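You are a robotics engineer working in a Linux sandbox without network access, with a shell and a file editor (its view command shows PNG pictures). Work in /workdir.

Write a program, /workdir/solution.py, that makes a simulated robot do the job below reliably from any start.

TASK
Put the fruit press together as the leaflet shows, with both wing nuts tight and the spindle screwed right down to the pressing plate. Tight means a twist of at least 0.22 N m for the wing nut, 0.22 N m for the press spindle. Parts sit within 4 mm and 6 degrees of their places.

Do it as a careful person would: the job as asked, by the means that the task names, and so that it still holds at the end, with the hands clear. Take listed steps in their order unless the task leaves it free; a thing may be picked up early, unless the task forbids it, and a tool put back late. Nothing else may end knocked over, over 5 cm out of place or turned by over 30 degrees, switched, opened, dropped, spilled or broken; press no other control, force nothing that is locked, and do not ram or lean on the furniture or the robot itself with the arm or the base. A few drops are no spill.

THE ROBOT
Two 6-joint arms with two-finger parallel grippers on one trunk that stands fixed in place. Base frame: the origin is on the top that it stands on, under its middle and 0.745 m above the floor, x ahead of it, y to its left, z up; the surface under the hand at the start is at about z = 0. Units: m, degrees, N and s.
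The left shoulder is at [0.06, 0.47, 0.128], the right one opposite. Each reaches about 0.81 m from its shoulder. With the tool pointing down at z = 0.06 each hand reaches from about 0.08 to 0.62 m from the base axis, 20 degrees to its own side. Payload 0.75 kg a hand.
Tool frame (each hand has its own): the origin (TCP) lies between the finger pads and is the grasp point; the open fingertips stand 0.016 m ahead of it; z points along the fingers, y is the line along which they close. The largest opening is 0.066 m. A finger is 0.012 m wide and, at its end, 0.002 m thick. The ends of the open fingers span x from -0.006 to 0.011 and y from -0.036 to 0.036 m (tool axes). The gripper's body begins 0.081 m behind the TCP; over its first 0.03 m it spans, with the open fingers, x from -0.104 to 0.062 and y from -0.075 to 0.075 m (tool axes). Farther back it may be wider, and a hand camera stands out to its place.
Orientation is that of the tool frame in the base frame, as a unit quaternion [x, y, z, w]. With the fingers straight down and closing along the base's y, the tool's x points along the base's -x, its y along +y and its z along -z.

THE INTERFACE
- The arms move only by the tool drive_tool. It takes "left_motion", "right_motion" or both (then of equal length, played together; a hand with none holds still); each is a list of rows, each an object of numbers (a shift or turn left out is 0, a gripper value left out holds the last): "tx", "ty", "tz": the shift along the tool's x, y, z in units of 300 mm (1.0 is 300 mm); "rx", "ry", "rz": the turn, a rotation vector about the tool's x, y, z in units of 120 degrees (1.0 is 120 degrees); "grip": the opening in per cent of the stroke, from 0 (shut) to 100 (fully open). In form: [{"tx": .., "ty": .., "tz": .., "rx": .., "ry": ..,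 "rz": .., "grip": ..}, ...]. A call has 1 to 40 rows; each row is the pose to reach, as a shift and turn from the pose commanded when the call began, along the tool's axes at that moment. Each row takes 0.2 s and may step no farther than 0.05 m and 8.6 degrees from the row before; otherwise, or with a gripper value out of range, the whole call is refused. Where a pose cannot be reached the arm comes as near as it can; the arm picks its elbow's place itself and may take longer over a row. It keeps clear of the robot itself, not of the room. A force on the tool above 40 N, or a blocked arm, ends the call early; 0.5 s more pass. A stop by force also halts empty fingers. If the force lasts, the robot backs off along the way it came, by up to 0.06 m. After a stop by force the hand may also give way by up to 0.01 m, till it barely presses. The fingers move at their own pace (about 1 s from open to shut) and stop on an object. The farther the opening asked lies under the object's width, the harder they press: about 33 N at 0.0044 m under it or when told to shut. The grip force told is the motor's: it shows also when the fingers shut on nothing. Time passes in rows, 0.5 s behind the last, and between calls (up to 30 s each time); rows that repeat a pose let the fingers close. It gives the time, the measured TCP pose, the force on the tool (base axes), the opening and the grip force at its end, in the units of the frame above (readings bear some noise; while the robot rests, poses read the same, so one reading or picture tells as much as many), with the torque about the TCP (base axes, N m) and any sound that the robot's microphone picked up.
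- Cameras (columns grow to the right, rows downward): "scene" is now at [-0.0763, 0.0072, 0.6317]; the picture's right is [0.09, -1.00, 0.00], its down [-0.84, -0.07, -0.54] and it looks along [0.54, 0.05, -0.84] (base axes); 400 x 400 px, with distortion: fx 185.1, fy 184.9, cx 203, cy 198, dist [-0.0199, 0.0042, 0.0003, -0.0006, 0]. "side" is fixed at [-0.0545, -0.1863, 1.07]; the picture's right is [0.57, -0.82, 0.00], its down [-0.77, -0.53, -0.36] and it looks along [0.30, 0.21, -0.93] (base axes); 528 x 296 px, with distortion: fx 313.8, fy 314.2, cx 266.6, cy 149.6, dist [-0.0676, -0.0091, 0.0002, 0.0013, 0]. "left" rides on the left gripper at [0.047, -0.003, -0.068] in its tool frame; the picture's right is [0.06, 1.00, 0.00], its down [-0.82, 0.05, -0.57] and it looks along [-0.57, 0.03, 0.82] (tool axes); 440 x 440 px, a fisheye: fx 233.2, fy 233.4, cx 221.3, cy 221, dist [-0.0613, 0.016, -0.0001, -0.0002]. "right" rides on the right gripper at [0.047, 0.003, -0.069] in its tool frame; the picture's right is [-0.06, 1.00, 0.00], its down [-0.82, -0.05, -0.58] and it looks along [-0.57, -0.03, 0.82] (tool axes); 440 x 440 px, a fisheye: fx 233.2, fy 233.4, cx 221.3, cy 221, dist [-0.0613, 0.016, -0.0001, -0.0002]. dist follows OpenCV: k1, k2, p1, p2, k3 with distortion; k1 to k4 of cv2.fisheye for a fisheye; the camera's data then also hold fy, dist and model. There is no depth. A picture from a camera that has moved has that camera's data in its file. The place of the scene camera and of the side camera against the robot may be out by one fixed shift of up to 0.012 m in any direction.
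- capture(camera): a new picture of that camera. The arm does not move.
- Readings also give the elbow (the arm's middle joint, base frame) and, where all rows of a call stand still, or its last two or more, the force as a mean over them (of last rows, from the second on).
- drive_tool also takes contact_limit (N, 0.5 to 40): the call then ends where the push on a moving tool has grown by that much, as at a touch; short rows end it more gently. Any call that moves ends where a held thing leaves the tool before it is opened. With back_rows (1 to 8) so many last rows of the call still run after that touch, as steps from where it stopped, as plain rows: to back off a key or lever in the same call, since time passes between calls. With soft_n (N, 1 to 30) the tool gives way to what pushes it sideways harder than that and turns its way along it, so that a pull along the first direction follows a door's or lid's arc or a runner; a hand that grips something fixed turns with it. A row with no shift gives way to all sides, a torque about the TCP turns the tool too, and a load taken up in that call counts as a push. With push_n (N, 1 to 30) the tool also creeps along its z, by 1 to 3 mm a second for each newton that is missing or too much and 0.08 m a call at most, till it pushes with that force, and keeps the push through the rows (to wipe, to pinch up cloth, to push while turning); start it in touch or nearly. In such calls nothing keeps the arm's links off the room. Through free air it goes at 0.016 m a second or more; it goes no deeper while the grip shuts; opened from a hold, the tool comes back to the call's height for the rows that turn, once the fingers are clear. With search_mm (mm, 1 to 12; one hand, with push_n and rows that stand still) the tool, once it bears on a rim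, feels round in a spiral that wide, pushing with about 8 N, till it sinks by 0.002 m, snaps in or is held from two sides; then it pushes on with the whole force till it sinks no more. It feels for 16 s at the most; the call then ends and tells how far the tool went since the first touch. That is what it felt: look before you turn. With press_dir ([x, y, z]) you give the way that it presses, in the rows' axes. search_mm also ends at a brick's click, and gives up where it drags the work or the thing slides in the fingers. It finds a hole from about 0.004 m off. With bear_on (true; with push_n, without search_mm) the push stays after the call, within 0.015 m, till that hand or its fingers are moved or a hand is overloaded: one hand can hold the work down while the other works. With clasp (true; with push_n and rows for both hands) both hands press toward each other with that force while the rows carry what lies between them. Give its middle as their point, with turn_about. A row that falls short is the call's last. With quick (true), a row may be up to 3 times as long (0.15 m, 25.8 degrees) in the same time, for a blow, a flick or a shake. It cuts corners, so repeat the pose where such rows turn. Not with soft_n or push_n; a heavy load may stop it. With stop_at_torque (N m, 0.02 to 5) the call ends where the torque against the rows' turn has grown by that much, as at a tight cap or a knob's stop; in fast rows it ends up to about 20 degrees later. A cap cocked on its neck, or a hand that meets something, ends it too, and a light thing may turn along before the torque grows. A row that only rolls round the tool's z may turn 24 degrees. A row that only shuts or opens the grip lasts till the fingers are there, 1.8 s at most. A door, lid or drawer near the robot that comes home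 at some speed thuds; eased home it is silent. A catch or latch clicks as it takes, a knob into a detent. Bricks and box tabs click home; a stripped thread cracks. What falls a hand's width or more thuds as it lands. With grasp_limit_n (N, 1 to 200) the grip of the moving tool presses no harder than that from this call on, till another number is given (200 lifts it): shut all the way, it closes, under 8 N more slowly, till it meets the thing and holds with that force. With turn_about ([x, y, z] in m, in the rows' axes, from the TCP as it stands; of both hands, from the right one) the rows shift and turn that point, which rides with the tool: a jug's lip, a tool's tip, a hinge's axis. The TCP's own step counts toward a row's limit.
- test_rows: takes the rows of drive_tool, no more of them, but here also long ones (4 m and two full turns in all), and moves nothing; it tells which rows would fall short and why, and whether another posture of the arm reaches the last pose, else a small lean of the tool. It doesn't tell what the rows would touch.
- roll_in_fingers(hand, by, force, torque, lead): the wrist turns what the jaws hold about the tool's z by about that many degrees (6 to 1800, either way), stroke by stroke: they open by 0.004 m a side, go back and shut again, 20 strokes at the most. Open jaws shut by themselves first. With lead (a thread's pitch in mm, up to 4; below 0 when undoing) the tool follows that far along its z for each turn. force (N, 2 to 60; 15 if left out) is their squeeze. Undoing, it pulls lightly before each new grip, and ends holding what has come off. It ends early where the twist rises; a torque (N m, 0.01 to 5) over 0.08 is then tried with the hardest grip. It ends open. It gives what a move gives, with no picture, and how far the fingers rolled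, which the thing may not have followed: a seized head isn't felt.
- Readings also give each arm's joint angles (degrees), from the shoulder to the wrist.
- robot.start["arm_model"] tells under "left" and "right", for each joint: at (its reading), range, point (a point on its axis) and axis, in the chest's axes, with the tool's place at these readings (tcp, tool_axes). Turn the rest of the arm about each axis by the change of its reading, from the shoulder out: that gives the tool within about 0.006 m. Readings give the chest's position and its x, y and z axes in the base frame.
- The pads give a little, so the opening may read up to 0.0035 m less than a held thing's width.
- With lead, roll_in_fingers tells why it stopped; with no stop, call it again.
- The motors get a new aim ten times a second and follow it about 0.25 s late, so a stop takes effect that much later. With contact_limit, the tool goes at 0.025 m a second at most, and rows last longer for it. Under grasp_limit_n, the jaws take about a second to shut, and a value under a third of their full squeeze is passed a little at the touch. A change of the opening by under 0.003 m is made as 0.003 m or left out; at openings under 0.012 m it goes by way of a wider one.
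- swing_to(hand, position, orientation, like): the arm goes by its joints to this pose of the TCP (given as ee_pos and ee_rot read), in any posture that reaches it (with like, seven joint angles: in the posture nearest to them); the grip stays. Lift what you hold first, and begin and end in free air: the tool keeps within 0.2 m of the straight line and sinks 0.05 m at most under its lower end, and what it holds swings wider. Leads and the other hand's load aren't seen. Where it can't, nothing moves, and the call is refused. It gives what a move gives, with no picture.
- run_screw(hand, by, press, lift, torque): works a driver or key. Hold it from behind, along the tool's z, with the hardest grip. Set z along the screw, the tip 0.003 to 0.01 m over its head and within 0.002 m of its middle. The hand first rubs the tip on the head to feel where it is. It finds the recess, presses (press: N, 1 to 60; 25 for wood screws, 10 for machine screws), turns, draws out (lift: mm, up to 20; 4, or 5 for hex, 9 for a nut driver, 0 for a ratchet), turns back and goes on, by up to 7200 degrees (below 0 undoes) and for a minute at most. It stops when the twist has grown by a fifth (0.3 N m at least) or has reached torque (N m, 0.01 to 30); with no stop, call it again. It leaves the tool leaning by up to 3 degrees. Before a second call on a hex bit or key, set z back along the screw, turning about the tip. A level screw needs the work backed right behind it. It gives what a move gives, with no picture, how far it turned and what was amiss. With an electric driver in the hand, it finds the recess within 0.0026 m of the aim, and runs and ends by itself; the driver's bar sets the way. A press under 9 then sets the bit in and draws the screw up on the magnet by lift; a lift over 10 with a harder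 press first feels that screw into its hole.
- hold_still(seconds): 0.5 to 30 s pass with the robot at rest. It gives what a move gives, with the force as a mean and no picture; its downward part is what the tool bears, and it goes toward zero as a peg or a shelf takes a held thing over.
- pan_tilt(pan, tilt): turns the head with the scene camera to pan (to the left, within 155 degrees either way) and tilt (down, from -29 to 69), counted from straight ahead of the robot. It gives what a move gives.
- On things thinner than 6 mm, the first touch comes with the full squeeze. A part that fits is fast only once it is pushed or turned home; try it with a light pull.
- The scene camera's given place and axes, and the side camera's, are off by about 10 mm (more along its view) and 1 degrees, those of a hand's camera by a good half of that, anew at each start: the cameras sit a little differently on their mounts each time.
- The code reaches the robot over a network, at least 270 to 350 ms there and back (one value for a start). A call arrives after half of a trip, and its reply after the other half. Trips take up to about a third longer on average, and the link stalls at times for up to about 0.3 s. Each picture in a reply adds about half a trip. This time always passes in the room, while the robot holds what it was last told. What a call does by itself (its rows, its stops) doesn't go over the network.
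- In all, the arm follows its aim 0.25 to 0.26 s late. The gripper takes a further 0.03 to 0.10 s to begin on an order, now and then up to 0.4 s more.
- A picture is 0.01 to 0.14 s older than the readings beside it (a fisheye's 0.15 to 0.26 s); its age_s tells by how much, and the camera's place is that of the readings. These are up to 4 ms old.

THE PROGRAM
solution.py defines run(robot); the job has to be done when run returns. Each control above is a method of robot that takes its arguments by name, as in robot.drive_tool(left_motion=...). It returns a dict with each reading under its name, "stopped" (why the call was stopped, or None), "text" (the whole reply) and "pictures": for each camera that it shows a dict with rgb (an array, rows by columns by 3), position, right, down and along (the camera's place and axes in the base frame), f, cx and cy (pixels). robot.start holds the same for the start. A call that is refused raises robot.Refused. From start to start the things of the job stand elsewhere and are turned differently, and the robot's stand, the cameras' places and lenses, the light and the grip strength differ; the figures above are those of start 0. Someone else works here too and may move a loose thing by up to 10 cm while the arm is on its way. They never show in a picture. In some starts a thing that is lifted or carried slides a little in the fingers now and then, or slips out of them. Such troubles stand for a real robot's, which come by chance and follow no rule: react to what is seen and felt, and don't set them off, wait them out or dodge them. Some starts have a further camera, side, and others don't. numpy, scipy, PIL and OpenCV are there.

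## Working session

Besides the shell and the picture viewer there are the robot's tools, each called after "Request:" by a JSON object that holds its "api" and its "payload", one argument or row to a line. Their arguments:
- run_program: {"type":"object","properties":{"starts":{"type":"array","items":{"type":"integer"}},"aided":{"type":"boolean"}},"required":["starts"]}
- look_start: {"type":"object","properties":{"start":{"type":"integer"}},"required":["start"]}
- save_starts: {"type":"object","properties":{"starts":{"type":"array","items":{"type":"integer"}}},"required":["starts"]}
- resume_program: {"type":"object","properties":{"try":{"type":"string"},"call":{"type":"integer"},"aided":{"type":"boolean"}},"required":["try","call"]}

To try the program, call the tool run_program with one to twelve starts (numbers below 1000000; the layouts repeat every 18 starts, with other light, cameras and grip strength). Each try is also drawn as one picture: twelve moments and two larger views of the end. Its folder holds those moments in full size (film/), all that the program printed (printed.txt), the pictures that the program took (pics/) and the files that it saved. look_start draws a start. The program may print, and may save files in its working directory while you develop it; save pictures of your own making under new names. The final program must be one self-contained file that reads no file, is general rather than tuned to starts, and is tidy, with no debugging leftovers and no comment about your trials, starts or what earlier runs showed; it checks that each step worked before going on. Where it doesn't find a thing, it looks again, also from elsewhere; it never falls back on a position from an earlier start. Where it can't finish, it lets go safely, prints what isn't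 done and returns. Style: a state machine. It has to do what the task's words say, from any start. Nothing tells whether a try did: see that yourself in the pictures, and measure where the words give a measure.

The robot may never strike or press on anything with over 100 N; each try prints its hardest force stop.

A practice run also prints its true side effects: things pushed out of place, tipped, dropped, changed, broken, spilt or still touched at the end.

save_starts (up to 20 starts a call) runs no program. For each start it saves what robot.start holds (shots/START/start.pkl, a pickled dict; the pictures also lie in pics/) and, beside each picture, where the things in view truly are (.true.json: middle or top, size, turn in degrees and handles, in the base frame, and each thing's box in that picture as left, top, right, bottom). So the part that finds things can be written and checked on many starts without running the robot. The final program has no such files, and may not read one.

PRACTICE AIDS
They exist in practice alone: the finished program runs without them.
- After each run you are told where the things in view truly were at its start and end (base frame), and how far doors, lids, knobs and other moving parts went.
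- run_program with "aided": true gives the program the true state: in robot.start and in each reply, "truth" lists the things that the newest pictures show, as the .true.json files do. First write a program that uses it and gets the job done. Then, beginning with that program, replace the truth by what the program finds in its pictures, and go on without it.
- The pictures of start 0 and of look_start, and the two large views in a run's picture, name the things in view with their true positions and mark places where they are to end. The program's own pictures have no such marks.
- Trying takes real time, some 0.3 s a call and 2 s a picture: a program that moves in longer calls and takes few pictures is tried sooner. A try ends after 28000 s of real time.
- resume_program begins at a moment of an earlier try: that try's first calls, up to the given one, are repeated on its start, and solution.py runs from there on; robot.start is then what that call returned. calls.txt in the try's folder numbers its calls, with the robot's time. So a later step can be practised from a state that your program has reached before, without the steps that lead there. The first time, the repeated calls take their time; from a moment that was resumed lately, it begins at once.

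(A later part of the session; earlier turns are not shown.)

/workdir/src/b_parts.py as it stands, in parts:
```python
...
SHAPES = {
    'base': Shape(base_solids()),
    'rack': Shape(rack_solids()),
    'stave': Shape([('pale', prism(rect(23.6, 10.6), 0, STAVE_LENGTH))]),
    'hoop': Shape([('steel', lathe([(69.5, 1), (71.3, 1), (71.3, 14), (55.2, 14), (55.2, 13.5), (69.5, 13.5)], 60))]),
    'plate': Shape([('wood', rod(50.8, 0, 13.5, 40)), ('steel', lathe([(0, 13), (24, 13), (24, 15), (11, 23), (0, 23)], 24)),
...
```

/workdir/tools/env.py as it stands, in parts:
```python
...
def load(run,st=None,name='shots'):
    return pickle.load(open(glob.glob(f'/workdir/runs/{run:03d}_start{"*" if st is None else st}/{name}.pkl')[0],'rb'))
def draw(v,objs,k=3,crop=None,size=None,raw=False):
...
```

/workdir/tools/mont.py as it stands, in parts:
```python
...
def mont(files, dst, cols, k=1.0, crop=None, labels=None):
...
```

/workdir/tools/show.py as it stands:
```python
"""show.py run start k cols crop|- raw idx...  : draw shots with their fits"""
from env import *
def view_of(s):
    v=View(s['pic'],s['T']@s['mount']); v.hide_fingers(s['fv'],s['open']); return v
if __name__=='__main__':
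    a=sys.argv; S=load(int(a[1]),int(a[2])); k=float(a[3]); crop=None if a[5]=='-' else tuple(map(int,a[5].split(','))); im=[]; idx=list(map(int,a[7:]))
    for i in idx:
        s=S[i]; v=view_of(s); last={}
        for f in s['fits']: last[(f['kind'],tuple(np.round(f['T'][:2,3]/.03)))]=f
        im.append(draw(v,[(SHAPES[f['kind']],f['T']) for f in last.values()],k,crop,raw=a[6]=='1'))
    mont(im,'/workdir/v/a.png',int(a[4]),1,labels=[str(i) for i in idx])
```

Request:
{"api": "run_program", "payload": {
  "starts": [0,3,4,5,9,15]
}}

```text
start 0: the program ran to its end; ended at 906 s after 555 calls; force stops 1, the hardest at 40 N; side effects: press stave is still touched; picture: runs/014_start0/film.png
truly, at the start (base frame, m): press stave middle [0.261, 0.44, 0.06], turned -116.0 degrees; press stave middle [0.244, 0.404, 0.06], turned -116.0 degrees; press stave middle [0.226, 0.368, 0.06], turned -116.0 degrees; press stave middle [0.208, 0.332, 0.06], turned -116.0 degrees; press stave middle [0.191, 0.296, 0.06], turned -116.0 degrees; press stave middle [0.173, 0.26, 0.06], turned -116.0 degrees; press stave middle [0.23, -0.162, 0.06], turned -90.0 degrees; press stave middle [0.23, -0.202, 0.06], turned -90.0 degrees; press stave middle [0.23, -0.242, 0.06], turned -90.0 degrees; press stave middle [0.23, -0.282, 0.06], turned -90.0 degrees; press stave middle [0.23, -0.322, 0.06], turned -90.0 degrees; press stave middle [0.23, -0.362, 0.06], turned -90.0 degrees; press hoop middle [0.461, 0.261, 0.007], turned -92.0 degrees; pressing plate middle [0.414, 0.414, 0.056], turned -102.0 degrees; press beam middle [0.36, -0.215, 0.006], turned -95.0 degrees; wing nut middle [0.528, -0.016, 0.009], turned -164.0 degrees
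truly, at the end (base frame, m): press stave middle [0.378, 0.053, 0.074], turned -84.0 degrees; press stave middle [0.367, 0.083, 0.074], turned 127.0 degrees; press stave middle [0.342, 0.103, 0.074], turned -25.0 degrees; press stave middle [0.312, 0.108, 0.074], turned 5.0 degrees; press stave middle [0.282, 0.097, 0.074], turned -144.0 degrees; press stave middle [0.262, 0.072, 0.074], turned -114.0 degrees; press stave middle [0.218, -0.155, 0.06], turned -109.0 degrees; press stave middle [0.205, -0.193, 0.06], turned -109.0 degrees; press stave middle [0.192, -0.23, 0.06], turned -109.0 degrees; press stave middle [0.175, -0.267, 0.06], turned -109.0 degrees; press stave middle [0.161, -0.304, 0.06], turned -109.0 degrees; press stave middle [0.245, -0.499, 0.229], turned 180.0 degrees; press hoop middle [0.461, 0.261, 0.007], turned -92.0 degrees; pressing plate middle [0.414, 0.414, 0.056], turned -102.0 degrees; press beam middle [0.36, -0.215, 0.006], turned -95.0 degrees; wing nut middle [0.528, -0.016, 0.009], turned -164.0 degrees
Stopped: nowhere to put the stave. Not done: stave 7, stave 8, stave 9, stave 10, stave 11, stave 12, hoop, pressing plate, beam, first wing nut, second wing nut, spindle.

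start 3: the program ran to its end; ended at 913 s after 589 calls; force stops 0; side effects: none; picture: runs/014_start3/film.png
truly, at the start (base frame, m): press stave middle [0.283, 0.412, 0.06], turned -111.0 degrees; press stave middle [0.268, 0.375, 0.06], turned -111.0 degrees; press stave middle [0.254, 0.337, 0.06], turned -111.0 degrees; press stave middle [0.239, 0.3, 0.06], turned -111.0 degrees; press stave middle [0.225, 0.263, 0.06], turned -111.0 degrees; press stave middle [0.21, 0.225, 0.06], turned -111.0 degrees; press stave middle [0.212, -0.143, 0.06], turned -106.0 degrees; press stave middle [0.201, -0.182, 0.06], turned -106.0 degrees; press stave middle [0.19, -0.22, 0.06], turned -106.0 degrees; press stave middle [0.179, -0.259, 0.06], turned -106.0 degrees; press stave middle [0.168, -0.297, 0.06], turned -106.0 degrees; press stave middle [0.157, -0.335, 0.06], turned -106.0 degrees; press hoop middle [0.437, 0.285, 0.007], turned -82.0 degrees; pressing plate middle [0.51, 0.445, 0.056], turned 104.0 degrees; press beam middle [0.325, -0.351, 0.006], turned 89.0 degrees; wing nut middle [0.547, 0.045, 0.009], turned 54.0 degrees
truly, at the end (base frame, m): press stave middle [0.38, 0.05, 0.074], turned 90.0 degrees; press stave middle [0.373, 0.08, 0.074], turned 120.0 degrees; press stave middle [0.35, 0.103, 0.074], turned 150.0 degrees; press stave middle [0.32, 0.111, 0.074], turned 0.0 degrees; press stave middle [0.29, 0.103, 0.074], turned -150.0 degrees; press stave middle [0.268, 0.081, 0.074], turned -120.0 degrees; press stave middle [0.32, -0.011, 0.074], turned 0.0 degrees; press stave middle [0.29, -0.003, 0.074], turned -30.0 degrees; press stave middle [0.268, 0.02, 0.074], turned -60.0 degrees; press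 stave middle [0.259, 0.05, 0.074], turned -90.0 degrees; press stave middle [0.35, -0.003, 0.074], turned -151.0 degrees; press stave middle [0.209, 0.226, 0.06], turned -111.0 degrees; press hoop middle [0.437, 0.285, 0.007], turned -82.0 degrees; pressing plate middle [0.51, 0.445, 0.056], turned 104.0 degrees; press beam middle [0.325, -0.351, 0.006], turned 89.0 degrees; wing nut middle [0.547, 0.045, 0.009], turned 54.0 degrees
Stopped: no way to take the stave. Not done: stave 12, hoop, pressing plate, beam, first wing nut, second wing nut, spindle.

start 4: the program ran to its end; ended at 887 s after 547 calls; force stops 0; side effects: none; picture: runs/014_start4/film.png
truly, at the start (base frame, m): press stave middle [0.233, 0.352, 0.06], turned -88.0 degrees; press stave middle [0.235, 0.312, 0.06], turned -88.0 degrees; press stave middle [0.236, 0.272, 0.06], turned -88.0 degrees; press stave middle [0.238, 0.232, 0.06], turned -88.0 degrees; press stave middle [0.239, 0.192, 0.06], turned -88.0 degrees; press stave middle [0.241, 0.152, 0.06], turned -88.0 degrees; press stave middle [0.204, -0.267, 0.06], turned -66.0 degrees; press stave middle [0.221, -0.303, 0.06], turned -66.0 degrees; press stave middle [0.237, -0.34, 0.06], turned -66.0 degrees; press stave middle [0.254, -0.376, 0.06], turned -66.0 degrees; press stave middle [0.27, -0.412, 0.06], turned -66.0 degrees; press stave middle [0.287, -0.449, 0.06], turned -66.0 degrees; press hoop middle [0.462, 0.18, 0.007], turned 99.0 degrees; pressing plate middle [0.506, 0.358, 0.056], turned -14.0 degrees; press beam middle [0.367, -0.43, 0.006], turned -86.0 degrees; wing nut middle [0.466, -0.161, 0.009], turned 107.0 degrees
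truly, at the end (base frame, m): press stave middle [0.381, -0.05, 0.074], turned 90.0 degrees; press stave middle [0.373, -0.02, 0.074], turned 120.0 degrees; press stave middle [0.351, 0.002, 0.074], turned 150.0 degrees; press stave middle [0.29, 0.002, 0.074], turned -149.0 degrees; press stave middle [0.268, -0.02, 0.074], turned 60.0 degrees; press stave middle [0.32, 0.01, 0.074], turned 180.0 degrees; press stave middle [0.372, -0.081, 0.074], turned 60.0 degrees; press stave middle [0.35, -0.102, 0.074], turned 30.0 degrees; press stave middle [0.32, -0.111, 0.074], turned 0.0 degrees; press stave middle [0.29, -0.102, 0.074], turned 150.0 degrees; press stave middle [0.268, -0.08, 0.074], turned -60.0 degrees; press stave middle [0.26, -0.05, 0.074], turned -90.0 degrees; press hoop middle [0.539, 0.159, 0.007], turned 103.0 degrees; pressing plate middle [0.506, 0.358, 0.056], turned -14.0 degrees; press beam middle [0.367, -0.43, 0.006], turned -86.0 degrees; wing nut middle [0.466, -0.161, 0.009], turned 107.0 degrees
Stopped: something is in the way. Not done: hoop, pressing plate, beam, first wing nut, second wing nut, spindle.

start 5: the program ran to its end; ended at 245 s after 113 calls; force stops 0; side effects: none; picture: runs/014_start5/film.png
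truly, at the start (base frame, m): press stave middle [0.152, 0.296, 0.06], turned -59.0 degrees; press stave middle [0.173, 0.261, 0.06], turned -59.0 degrees; press stave middle [0.193, 0.227, 0.06], turned -59.0 degrees; press stave middle [0.214, 0.193, 0.06], turned -59.0 degrees; press stave middle [0.234, 0.158, 0.06], turned -59.0 degrees; press stave middle [0.255, 0.124, 0.06], turned -59.0 degrees; press stave middle [0.189, -0.282, 0.06], turned -59.0 degrees; press stave middle [0.209, -0.316, 0.06], turned -59.0 degrees; press stave middle [0.23, -0.35, 0.06], turned -59.0 degrees; press stave middle [0.25, -0.385, 0.06], turned -59.0 degrees; press stave middle [0.271, -0.419, 0.06], turned -59.0 degrees; press stave middle [0.291, -0.453, 0.06], turned -59.0 degrees; press hoop middle [0.467, 0.178, 0.007], turned -96.0 degrees; pressing plate middle [0.44, 0.345, 0.056], turned -72.0 degrees; press beam middle [0.374, -0.333, 0.006], turned -93.0 degrees; wing nut middle [0.441, -0.228, 0.009], turned 47.0 degrees
truly, at the end (base frame, m): press stave middle [0.152, 0.296, 0.06], turned -59.0 degrees; press stave middle [0.173, 0.261, 0.06], turned -59.0 degrees; press stave middle [0.193, 0.227, 0.06], turned -59.0 degrees; press stave middle [0.214, 0.193, 0.06], turned -59.0 degrees; press stave middle [0.234, 0.158, 0.06], turned -59.0 degrees; press stave middle [0.255, 0.124, 0.06], turned -59.0 degrees; press stave middle [0.189, -0.282, 0.06], turned -59.0 degrees; press stave middle [0.209, -0.316, 0.06], turned -59.0 degrees; press stave middle [0.23, -0.35, 0.06], turned -59.0 degrees; press stave middle [0.25, -0.385, 0.06], turned -59.0 degrees; press stave middle [0.271, -0.419, 0.06], turned -59.0 degrees; press stave middle [0.291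, -0.453, 0.06], turned -59.0 degrees; press hoop middle [0.467, 0.178, 0.007], turned -96.0 degrees; pressing plate middle [0.44, 0.345, 0.056], turned -72.0 degrees; press beam middle [0.374, -0.333, 0.006], turned -93.0 degrees; wing nut middle [0.441, -0.228, 0.009], turned 47.0 degrees
E = errors(x)
  File "solution.py", line 968, in errors
    rows.append(np.r_[E[:3, 3] / MM, rotvec(E)] / [0.4, 0.4, 0.6, 0.3, 0.3, 0.3])
                                     ~~~~~~^^^
  File "solution.py", line 49, in rotvec
    return np.degrees(Rotation.from_matrix(T[:3, :3]).as_rotvec())
                      ~~~~~~~~~~~~~~~~~~~~^^^^^^^^^^^
  File "scipy/spatial/transform/_rotation.pyx", line 1143, in scipy.spatial.transform._rotation.Rotation.from_matrix
ValueError: Non-positive determinant (left-handed or null coordinate frame) in rotation matrix 0: [[0. 0. 0.]
 [0. 0. 0.]
 [0. 0. 0.]].

start 9: the program ran to its end; ended at 849 s after 536 calls; force stops 0; side effects: press stave is still touched; picture: runs/014_start9/film.png
truly, at the start (base frame, m): press stave middle [0.135, 0.328, 0.06], turned -88.0 degrees; press stave middle [0.136, 0.288, 0.06], turned -88.0 degrees; press stave middle [0.138, 0.248, 0.06], turned -88.0 degrees; press stave middle [0.139, 0.209, 0.06], turned -88.0 degrees; press stave middle [0.14, 0.169, 0.06], turned -88.0 degrees; press stave middle [0.141, 0.129, 0.06], turned -88.0 degrees; press stave middle [0.253, -0.269, 0.06], turned -86.0 degrees; press stave middle [0.256, -0.309, 0.06], turned -86.0 degrees; press stave middle [0.259, -0.349, 0.06], turned -86.0 degrees; press stave middle [0.262, -0.388, 0.06], turned -86.0 degrees; press stave middle [0.265, -0.428, 0.06], turned -86.0 degrees; press stave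 middle [0.268, -0.468, 0.06], turned -86.0 degrees; press hoop middle [0.395, 0.182, 0.007], turned -73.0 degrees; pressing plate middle [0.311, 0.357, 0.056], turned -28.0 degrees; press beam middle [0.346, -0.441, 0.006], turned -86.0 degrees; wing nut middle [0.507, -0.041, 0.009], turned 82.0 degrees
truly, at the end (base frame, m): press stave middle [0.289, 0.002, 0.074], turned -149.0 degrees; press stave middle [0.267, -0.02, 0.074], turned 60.0 degrees; press stave middle [0.372, -0.02, 0.074], turned -60.0 degrees; press stave middle [0.381, -0.05, 0.074], turned -90.0 degrees; press stave middle [0.35, 0.002, 0.074], turned -30.0 degrees; press stave middle [0.32, 0.01, 0.074], turned 180.0 degrees; press stave middle [0.253, -0.269, 0.06], turned -86.0 degrees; press stave middle [0.256, -0.309, 0.06], turned -86.0 degrees; press stave middle [0.259, -0.349, 0.06], turned -86.0 degrees; press stave middle [0.262, -0.389, 0.06], turned -86.0 degrees; press stave middle [0.265, -0.429, 0.06], turned -86.0 degrees; press stave middle [0.247, -0.501, 0.229], turned 179.0 degrees; press hoop middle [0.395, 0.182, 0.007], turned -73.0 degrees; pressing plate middle [0.311, 0.357, 0.056], turned -28.0 degrees; press beam middle [0.346, -0.441, 0.006], turned -86.0 degrees; wing nut middle [0.507, -0.041, 0.009], turned 82.0 degrees
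solution.py:409: RuntimeWarning: invalid value encountered in divide
  met = table[np.arange(len(J)), np.clip(np.int32(2 * x @ J.T + 80.5), 0, 160)].sum(1) / weight.sum()
                                                          ~~~~~~^^^
  File "solution.py", line 49, in rotvec
    return np.degrees(Rotation.from_matrix(T[:3, :3]).as_rotvec())
                      ~~~~~~~~~~~~~~~~~~~~^^^^^^^^^^^
  File "scipy/spatial/transform/_rotation.pyx", line 1143, in scipy.spatial.transform._rotation.Rotation.from_matrix
ValueError: Non-positive determinant (left-handed or null coordinate frame) in rotation matrix 0: [[ 8.47878070e-75 -5.48913983e-76  0.00000000e+00]
 [-5.48913983e-76  3.55365436e-77  0.00000000e+00]
 [ 0.00000000e+00  0.00000000e+00  2.74422842e-39]].

start 15: the program ran to its end; ended at 641 s after 438 calls; force stops 0; side effects: press stave is still touched; picture: runs/014_start15/film.png
truly, at the start (base frame, m): press stave middle [0.281, 0.401, 0.06], turned -86.0 degrees; press stave middle [0.284, 0.361, 0.06], turned -86.0 degrees; press stave middle [0.287, 0.321, 0.06], turned -86.0 degrees; press stave middle [0.29, 0.281, 0.06], turned -86.0 degrees; press stave middle [0.293, 0.241, 0.06], turned -86.0 degrees; press stave middle [0.296, 0.202, 0.06], turned -86.0 degrees; press stave middle [0.244, -0.169, 0.06], turned -86.0 degrees; press stave middle [0.246, -0.209, 0.06], turned -86.0 degrees; press stave middle [0.249, -0.249, 0.06], turned -86.0 degrees; press stave middle [0.252, -0.289, 0.06], turned -86.0 degrees; press stave middle [0.254, -0.328, 0.06], turned -86.0 degrees; press stave middle [0.257, -0.368, 0.06], turned -86.0 degrees; press hoop middle [0.422, 0.231, 0.007], turned -96.0 degrees; pressing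 plate middle [0.518, 0.399, 0.056], turned 89.0 degrees; press beam middle [0.333, -0.313, 0.006], turned 90.0 degrees; wing nut middle [0.506, -0.113, 0.012], turned -99.0 degrees
truly, at the end (base frame, m): press stave middle [0.381, 0.004, 0.074], turned 92.0 degrees; press stave middle [0.263, 0.498, 0.227], turned -180.0 degrees; press stave middle [0.286, 0.32, 0.06], turned -85.0 degrees; press stave middle [0.289, 0.28, 0.06], turned -85.0 degrees; press stave middle [0.293, 0.241, 0.06], turned -85.0 degrees; press stave middle [0.296, 0.201, 0.06], turned -85.0 degrees; press stave middle [0.244, -0.169, 0.06], turned -86.0 degrees; press stave middle [0.246, -0.209, 0.06], turned -86.0 degrees; press stave middle [0.249, -0.249, 0.06], turned -86.0 degrees; press stave middle [0.252, -0.289, 0.06], turned -86.0 degrees; press stave middle [0.254, -0.328, 0.06], turned -86.0 degrees; press stave middle [0.257, -0.368, 0.06], turned -86.0 degrees; press hoop middle [0.422, 0.231, 0.007], turned -96.0 degrees; pressing plate middle [0.518, 0.399, 0.056], turned 89.0 degrees; press beam middle [0.333, -0.313, 0.006], turned 90.0 degrees; wing nut middle [0.506, -0.113, 0.012], turned -99.0 degrees
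solution.py:409: RuntimeWarning: invalid value encountered in divide
  met = table[np.arange(len(J)), np.clip(np.int32(2 * x @ J.T + 80.5), 0, 160)].sum(1) / weight.sum()
                                                          ~~~~~~^^^
  File "solution.py", line 49, in rotvec
    return np.degrees(Rotation.from_matrix(T[:3, :3]).as_rotvec())
                      ~~~~~~~~~~~~~~~~~~~~^^^^^^^^^^^
  File "scipy/spatial/transform/_rotation.pyx", line 1143, in scipy.spatial.transform._rotation.Rotation.from_matrix
ValueError: Non-positive determinant (left-handed or null coordinate frame) in rotation matrix 0: [[2.65101190e+104 2.25591326e+104 0.00000000e+000]
 [2.25591326e+104 1.91969890e+104 0.00000000e+000]
 [0.00000000e+000 0.00000000e+000 9.95029444e-001]].
```

```bash
cd /workdir; for s in 0 3 4 5 9 15; do echo "=== $s"; grep -E "^(SETBACK|STOP|LOCATED|TEXT|calibration)" runs/014_start$s/log.txt | cut -c1-130 | head -22; done
```

```text
=== 0
calibration [  2.02 -11.96  -3.35  -0.72  -0.49   0.49   2.15  -1.23   0.99  -0.01   0.52   0.27  -0.22  -0.01  -0.01   0.59   0.2
SETBACK stave 1 calibrate the views of the base disagree
calibration [  1.52 -11.23  -2.88  -0.71  -0.31   0.23   2.18  -0.96   1.41   0.02   0.8    0.47  -0.26   0.05   0.01   0.7    0.2
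SETBACK stave 1 calibrate the views of the base disagree
calibration [  1.16 -11.04  -2.76  -0.7   -0.36   0.26   2.18  -0.93   1.57   0.13   0.8    0.39  -0.26   0.04  -0.03   0.75   0.2
LOCATED beam [ 362.99 -214.73    5.99] yaw 86 moved 4.0
LOCATED rack [ 233.1  -262.98   14.  ] yaw 90 moved 6.1
LOCATED block [ 442.9  -324.92   17.09] yaw 82 moved 10.0
LOCATED hoop [462.56 259.9    7.04] yaw -0 moved 3.4
LOCATED plate [417.41 411.58  56.12] yaw 0 moved 5.5
LOCATED rack [219.14 348.27  14.09] yaw 64 moved 10.6
LOCATED nut [529.58 -14.99   8.97] yaw -162 moved 6.3
LOCATED nut [ 468.18 -164.5     8.95] yaw 65 moved 7.1
LOCATED spindle [ 473.32 -275.11    8.74] yaw -97 moved 76.9
SETBACK stave 1 place the stave does not go in
SETBACK stave 1 place the stave does not go in
SETBACK stave 3 place the stave does not go in
SETBACK stave 3 place something is in the way
SETBACK stave 7 place the stave sits askew
STOP stopped in row 5 (right hand): the force on the tool passed its limit at 40 N (the readings are from after the stop); the com
SETBACK stave 7 place the right arm was stopped
SETBACK stave 7 place the rack is not where it was
=== 3
calibration [-6.11 -6.6  -3.01  0.89  0.24 -0.32 -1.31 -0.1  -0.2   0.08  0.82  0.28 -0.17  0.02 -0.02 -0.88  0.15 -0.28  1.69  1.
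LOCATED rack [ 180.93 -239.05   14.08] yaw 74 moved 5.3
LOCATED beam [ 319.87 -351.56    6.04] yaw 89 moved 9.0
LOCATED block [ 440.68 -310.97   16.89] yaw -0 moved 12.2
LOCATED hoop [436.83 282.98   6.92] yaw -0 moved 3.2
LOCATED plate [510.44 441.28  55.99] yaw -0 moved 11.6
LOCATED rack [247.07 317.68  14.12] yaw 69 moved 8.6
LOCATED nut [544.96  41.79   8.97] yaw 58 moved 8.2
LOCATED nut [ 424.17 -195.34    8.98] yaw -171 moved 5.4
LOCATED spindle [ 557.96 -351.72    8.83] yaw -83 moved 35.5
SETBACK stave 12 place the stave does not go in
SETBACK stave 12 place the stave does not go in
SETBACK stave 12 place something is in the way
SETBACK stave 12 place something is in the way
SETBACK stave 12 pick no way to take the stave
SETBACK stave 12 pick no way to take the stave
SETBACK stave 12 pick no way to take the stave
SETBACK stave 12 pick no way to take the stave
=== 4
calibration [-19.32 -15.52   0.43   0.6    0.31  -0.39  -0.42   0.2   -3.72   0.22   1.27   0.02  -0.17   0.12   0.05   0.06  -0.0
LOCATED rack [ 241.34 -359.43   13.53] yaw 115 moved 16.1
LOCATED beam [ 362.41 -431.84    5.87] yaw 94 moved 13.3
LOCATED block [ 440.46 -412.03   16.97] yaw 0 moved 5.5
LOCATED hoop [460.02 177.19   6.72] yaw 0 moved 7.3
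LOCATED plate [505.38 353.77  56.05] yaw -0 moved 15.4
LOCATED rack [236.03 251.18  14.31] yaw 92 moved 15.6
LOCATED nut [ 463.3  -164.31    8.95] yaw 109 moved 4.9
LOCATED nut [ 470.3  -255.22    8.98] yaw -121 moved 10.8
LOCATED spindle [ 504.68 -471.22    8.84] yaw -83 moved 38.7
SETBACK stave 5 place the stave does not go in
SETBACK stave 7 place the stave does not go in
SETBACK stave 8 place the stave sits askew
TEXT 495 stopped in row 6 (left hand): the held thing left the tool; the commanded pose is now the measured one
STOP stopped in row 6 (left hand): the held thing left the tool; the commanded pose is now the measured one [512.4  160.63 213.37]
SETBACK hoop place the left arm was stopped
LOCATED hoop [537.06 156.3    6.76] yaw 0 moved 23.5
SETBACK hoop pick something is in the way
SETBACK hoop pick something is in the way
SETBACK hoop pick something is in the way
SETBACK hoop pick something is in the way
SETBACK hoop pick something is in the way
=== 5
SETBACK stave 1 calibrate cannot find the base
=== 9
calibration [-3.4  -0.48  0.35  1.17  0.26 -0.86 -2.86 -0.3   1.03  0.01  0.3   0.09 -0.03  0.04  0.01 -0.76 -0.19 -0.12  2.46 -0.
LOCATED rack [ 261.86 -366.9    14.28] yaw 95 moved 11.3
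LOCATED beam [ 346.6  -439.56    6.11] yaw 94 moved 10.5
LOCATED block [ 472.07 -382.28   17.1 ] yaw 7 moved 11.7
LOCATED hoop [396.56 181.1    7.6 ] yaw 0 moved 1.7
LOCATED plate [314.43 354.86  56.2 ] yaw 0 moved 4.0
LOCATED rack [138.81 228.9   15.17] yaw 92 moved 3.4
LOCATED spindle [ 428.53 -286.15    8.9 ] yaw 80 moved 263.2
LOCATED nut [ 459.68 -209.09    8.97] yaw 55 moved 17.0
LOCATED nut [507.86 -38.7    8.94] yaw 81 moved 12.9
SETBACK stave 1 place the stave does not go in
SETBACK stave 1 place the stave does not go in
SETBACK stave 1 place the stave does not go in
SETBACK stave 7 place the stave sits askew
SETBACK stave 7 place the stave does not go in
SETBACK stave 7 place the base is not where it was
=== 15
calibration [18.36 -0.65 -0.58 -0.05  0.09 -0.12  0.32  1.65  0.9  -0.11  0.29  0.21  0.04  0.06  0.09  0.25 -0.14 -0.12 -0.51  1.
LOCATED rack [ 244.43 -268.62   14.33] yaw 93 moved 9.9
LOCATED beam [ 326.44 -311.62    6.06] yaw 89 moved 13.8
LOCATED block [ 439.23 -360.41   17.13] yaw -1 moved 15.8
LOCATED hoop [416.43 231.07   6.68] yaw 0 moved 8.0
LOCATED plate [512.54 398.25  56.03] yaw 0 moved 18.0
LOCATED rack [282.91 301.46  14.09] yaw 94 moved 10.7
LOCATED spindle [ 585.35 -341.57    8.81] yaw -179 moved 436.8
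LOCATED nut [ 500.1  -112.5    11.51] yaw 80 moved 91.0
LOCATED nut [ 447.7  -190.98    8.98] yaw -81 moved 100.1
SETBACK stave 1 place the stave does not go in
SETBACK stave 1 place the stave does not go in
SETBACK stave 1 place the stave does not go in
SETBACK stave 1 place the stave does not go in
SETBACK stave 1 place the stave does not go in
SETBACK stave 2 place the stave sits askew
SETBACK stave 2 place the base is not where it was
```

```bash
cd /workdir; sed -n '/^PICK stave/,$p' runs/014_start15/log.txt | cut -c1-150 | head -120
```

```text
PICK stave [276.   401.26  59.49] cost 0.0 detours False left hold 0.0 lean 15 [ 28.28 -14.61 131.49 -13.23  71.75 127.38]
  fit 38 rack 0.54 n428 [ 0.01 -0.7   0.06] [-0.05 -0.19 -0.21]
  fit 38 stave 0.57 n86 [ 0.32 -0.37 -0.05] [-0.    0.28  1.35]
   settle [-0.22  0.28 -0.76]
  gripped 9.9 32.8 [-0.49 -0.16 -0.05]
PUT stave cost 0.0 goal [374.86  -1.26  26.5 ] [ 53.28  36.95  56.76   9.22  74.68 -38.72]
  fit 39 stave 0.66 n141 [ 0.92 -0.71 -0.68] [-0.06  2.4  -0.33]
  fit 39 stave 0.69 n148 [ 2.05 -0.68 -2.14] [ 0.01  4.53 -1.25]
  fit 39 base 0.63 n564 [-0.29  0.52  0.09] [-0.01 -0.01  0.19]
   settle [-0.5  -1.15  2.88]
   settle [ 0.79 -0.09 -2.89]
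   settle [0.29 0.15 1.77]
  lower aim 10.5 0 [ 0.65 -0.65 17.27] [3.7, -5.5, 5.8]
  fit 40 stave 0.66 n140 [-0.06 -0.33 -0.02] [-0.15  0.15 -0.02]
  fit 40 stave 0.66 n141 [-0.08 -0.32  0.  ] [-0.14  0.13 -0.02]
  fit 40 base 0.63 n556 [0.13 0.49 0.06] [-0.02 -0.01  0.13]
   settle [-0.07 -0.09  1.63]
  lower aim 10.5 0 [ 1.47 -1.51 17.4 ] [1.6, -1.8, 11.7]
  fit 41 stave 0.65 n135 [-0.39  0.01  0.5 ] [-0.29 -2.63 -0.07]
  fit 41 stave 0.65 n128 [ 2.39 -0.05 -2.76] [-0.25 -7.3   0.46]
  fit 41 base 0.61 n562 [-0.15  0.39  0.06] [-0.   -0.01  0.04]
   settle [ 0.43  0.62 -0.71]
   settle [-0.52 -0.34  0.29]
  lower aim 10.5 0 [ 0.65  0.1  15.91] [5.1, -5.7, 4.6]
  fit 42 stave 0.69 n125 [ 0.45 -0.25 -0.67] [ 0.1   3.42 -0.08]
  fit 42 stave 0.69 n128 [ 0.66 -0.28 -1.01] [ 0.11  3.52 -0.08]
  fit 42 base 0.63 n551 [-0.05 -0.05  0.12] [-0.03 -0.01  0.09]
   settle [-0.74 -0.39  0.91]
   settle [-0.53 -0.2   0.71]
  lower aim 10.5 0 [ 0.65 -1.22 17.51] [2.8, -1.3, 11.1]
  fit 43 stave 0.63 n136 [-0.37  0.21  0.44] [-0.2  -3.01 -0.1 ]
  fit 43 stave 0.64 n136 [ 2.39  0.29 -2.84] [ 0.06 -5.37 -0.22]
  fit 43 base 0.62 n558 [ 0.1   0.17 -0.07] [-0.02 -0.02  0.  ]
   settle [ 0.52 -0.14 -0.99]
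  lower aim 10.5 0 [-0.01 -0.83 15.41] [0.5, -1.0, 9.8]
  fit 44 stave 0.61 n141 [ 0.66  0.09 -0.75] [ 0.75  2.05 -0.6 ]
  fit 44 stave 0.67 n140 [ 3.67 -0.06 -4.43] [ 0.58 -2.45 -0.35]
  fit 44 base 0.64 n544 [ 0.44 -0.27 -0.24] [-0.02 -0.03 -0.03]
   settle [-0.8   0.3  -2.53]
   settle [-1.3   0.01 -1.8 ]
   settle [ 0.27 -0.24 -0.23]
  lower aim 10.5 0 [-0.03 -0.17 20.42] [3.4, -5.6, 6.7]
  fit 45 stave 0.67 n122 [-0.31 -0.03  0.4 ] [-0.52 -0.01  0.42]
  fit 45 stave 0.66 n138 [-0.78 -0.03  1.  ] [-0.33  0.42  0.68]
  fit 45 base 0.63 n551 [-0.17  0.4   0.05] [-0.02 -0.02  0.05]
   settle [ 0.06 -0.18 -0.96]
  lower aim 10.5 0 [ 0.18 -1.62 20.94] [-1.6, 3.5, 8.0]
  fit 46 stave 0.67 n124 [ 0.34 -0.13 -0.49] [ 0.01  1.02 -0.04]
  fit 46 stave 0.67 n126 [ 0.65 -0.19 -0.96] [ 0.01  0.86 -0.02]
  fit 46 base 0.64 n546 [-0.08  0.09  0.01] [-0.03 -0.01  0.03]
   settle [-0.41  0.28  1.11]
  lower aim 10.5 0 [ 0.2  -2.02 15.95] [4.1, -7.7, 1.5]
SETBACK stave 1 place the stave does not go in
PUT stave cost 0.0 goal [374.9   -0.41  26.5 ] [ 53.58  39.25  53.22   8.76  76.98 -38.52]
  fit 47 stave 0.69 n130 [ 0.41  0.01 -0.25] [ 0.28  2.37 -0.13]
  fit 47 stave 0.69 n131 [0.   0.06 0.22] [ 0.34  3.08 -0.16]
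  fit 47 base 0.63 n546 [-0.23 -0.11 -0.04] [-0.03 -0.01  0.04]
   settle [ 0.51  0.09 -1.1 ]
  lower aim 10.5 0 [ 0.29 -1.85 21.18] [3.6, -5.2, 7.3]
  fit 48 stave 0.67 n148 [-0.19  0.15  0.06] [ 0.04  0.05 -0.22]
  fit 48 stave 0.68 n149 [-0.84  0.26  1.09] [ 0.16  2.34 -0.39]
  fit 48 base 0.63 n554 [ 0.22  0.18 -0.21] [-0.   -0.01  0.  ]
   settle [ 0.4   1.72 -1.16]
   settle [ 0.71  0.99 -1.19]
   settle [ 0.47  1.11 -1.07]
  lower aim 10.5 0 [ 1.78 -2.1  21.11] [-2.9, 2.4, 10.7]
  fit 49 stave 0.66 n126 [-0.65 -0.1   0.4 ] [-0.33 -1.35  0.34]
  fit 49 stave 0.66 n125 [-1.34 -0.03  1.33] [-0.35 -0.9   0.31]
  fit 49 base 0.62 n550 [-0.12 -0.09  0.03] [-0.02 -0.01 -0.04]
   settle [-0.24 -1.59  0.99]
   settle [-0.49 -1.41  0.85]
   settle [-0.49  0.56 -1.54]
  lower aim 10.5 0 [-0.18 -0.61 19.91] [3.3, -4.4, 8.0]
  fit 50 stave 0.60 n124 [-0.25  0.1   0.2 ] [-0.11 -1.02  0.12]
  fit 50 stave 0.64 n141 [-4.    1.93  5.1 ] [ 0.16  0.29 -1.6 ]
  fit 50 base 0.63 n558 [-0.24 -0.09  0.11] [-0.02 -0.02 -0.  ]
   settle [0.87 1.14 1.09]
   settle [-0.24 -0.06  0.9 ]
  lower aim 10.5 0 [ 0.17 -1.77 15.8 ] [-1.0, 2.1, 4.6]
  fit 51 stave 0.66 n143 [-0.32  0.19  0.33] [-0.54  0.54 -0.09]
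  fit 51 stave 0.64 n137 [ 2.56 -1.2  -4.11] [-0.04  6.59 -0.41]
  fit 51 base 0.63 n557 [ 0.08 -0.12 -0.02] [-0.03 -0.01  0.03]
   settle [0.28 0.31 0.28]
  lower aim 10.5 0 [-0.86 -1.   15.8 ] [4.5, -6.9, 2.7]
  fit 52 stave 0.68 n126 [-0.22  0.06  0.24] [-0.11  0.76 -0.14]
  fit 52 stave 0.71 n129 [-1.64  0.17  1.66] [ 0.32  4.98 -0.15]
  fit 52 base 0.62 n559 [ 0.59  0.77 -0.01] [-0.02 -0.03  0.02]
   settle [ 0.02 -0.62  1.63]
   settle [-0.24 -0.24  1.31]
  lower aim 10.5 0 [ 0.89 -0.14 15.81] [5.7, -6.9, 2.9]
  fit 53 stave 0.68 n126 [-0.09 -0.01  0.07] [-0.08  0.46 -0.06]
  fit 53 stave 0.70 n129 [-1.16  0.08  1.1 ] [ 0.28  4.09 -0.12]
  fit 53 base 0.62 n563 [-0.65  0.45 -0.25] [-0.02 -0.01  0.02]
   settle [-0.08  0.19 -1.14]
  lower aim 10.5 0 [ 1.81 -2.74 13.67] [4.1, -5.3, 9.7]
  lower aim -3.0 0 [ 1.55 -6.54  9.98] [1.8, -1.5, 9.6]
  fit 54 stave 0.66 n128 [ 0.59 -0.85 -1.31] [-0.27  2.86 -0.08]
  fit 54 stave 0.69 n130 [ 1.41 -0.99 -2.58] [-0.23  3.74 -0.11]
  fit 54 base 0.63 n552 [-0.48 -0.38  0.06] [-0.03 -0.01 -0.1 ]
   settle [-0.13  0.65 -0.29]
  lower aim 10.5 0 [ 0.7  -0.75 14.6 ] [5.3, -7.3, 2.1]
SETBACK stave 1 place the stave does not go in
PUT stave cost 0.0 goal [374.63  -0.27  26.5 ] [ 51.64  34.29  62.42  14.27  69.34 -44.77]
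  fit 55 stave 0.65 n127 [-0.29 -0.45  0.12] [-0.5  -0.72  0.34]
  fit 55 stave 0.68 n125 [ 1.99 -0.48 -2.19] [-0.38 -2.67  0.24]
  fit 55 base 0.62 n550 [ 0.09 -0.19  0.15] [-0.02 -0.01  0.04]
   settle [ 0.11  0.18 -1.04]
  lower aim 10.5 0 [ 1.46 -1.06 16.48] [3.7, -2.5, 10.3]
  fit 56 stave 0.68 n133 [ 1.   -0.03 -1.16] [ 0.68  2.6  -0.67]
  fit 56 stave 0.70 n137 [ 0.7   0.05 -1.16] [ 0.83  4.98 -0.96]
  fit 56 base 0.64 n544 [0.21 0.02 0.11] [-0.02 -0.01  0.01]
   settle [-0.79  0.67  0.15]
   settle [1.42 0.66 0.1 ]
   settle [-0.26 -0.73 -1.01]
  lower aim 10.5 0 [ 1.07 -3.06 19.31] [1.6, -0.6, 11.9]
  fit 57 stave 0.67 n138 [ 0.72 -0.09 -0.92] [ 0.33  1.2  -0.39]
  fit 57 stave 0.67 n139 [ 1.38 -0.19 -1.96] [ 0.31  0.96 -0.37]
  fit 57 base 0.63 n548 [ 0.17  0.12 -0.02] [-0.   -0.01  0.03]
   settle [-0.21 -0.22 -2.79]
   settle [-0.72  0.31  0.34]
```

```bash
cd /workdir; cat > tools/sh2.py <<'EOF'
"""sh2.py run start k crop idx:fit ... : raw picture beside chosen fits"""
from show import *
a=sys.argv; S=load(int(a[1]),int(a[2])); k=float(a[3]); crop=tuple(map(int,a[4].split(','))); im=[]; lab=[]
for w in a[5:]:
    i,js=w.split(':'); s=S[int(i)]; v=view_of(s)
    objs=[] if not js else [(SHAPES[s['fits'][int(j[0])]['kind']],s['fits'][int(j[0])]['T0' if j[1:] else 'T']) for j in js.split(',')]
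    im.append(draw(v,objs,k,crop)); lab.append(w)
mont(im,'/workdir/v/a.png',len(im),1,labels=lab)
EOF
python tools/sh2.py 14 15 4 180,50,270,270 39: 39:0o 39:0 39:1 41:1
```

```text
(no output)
```

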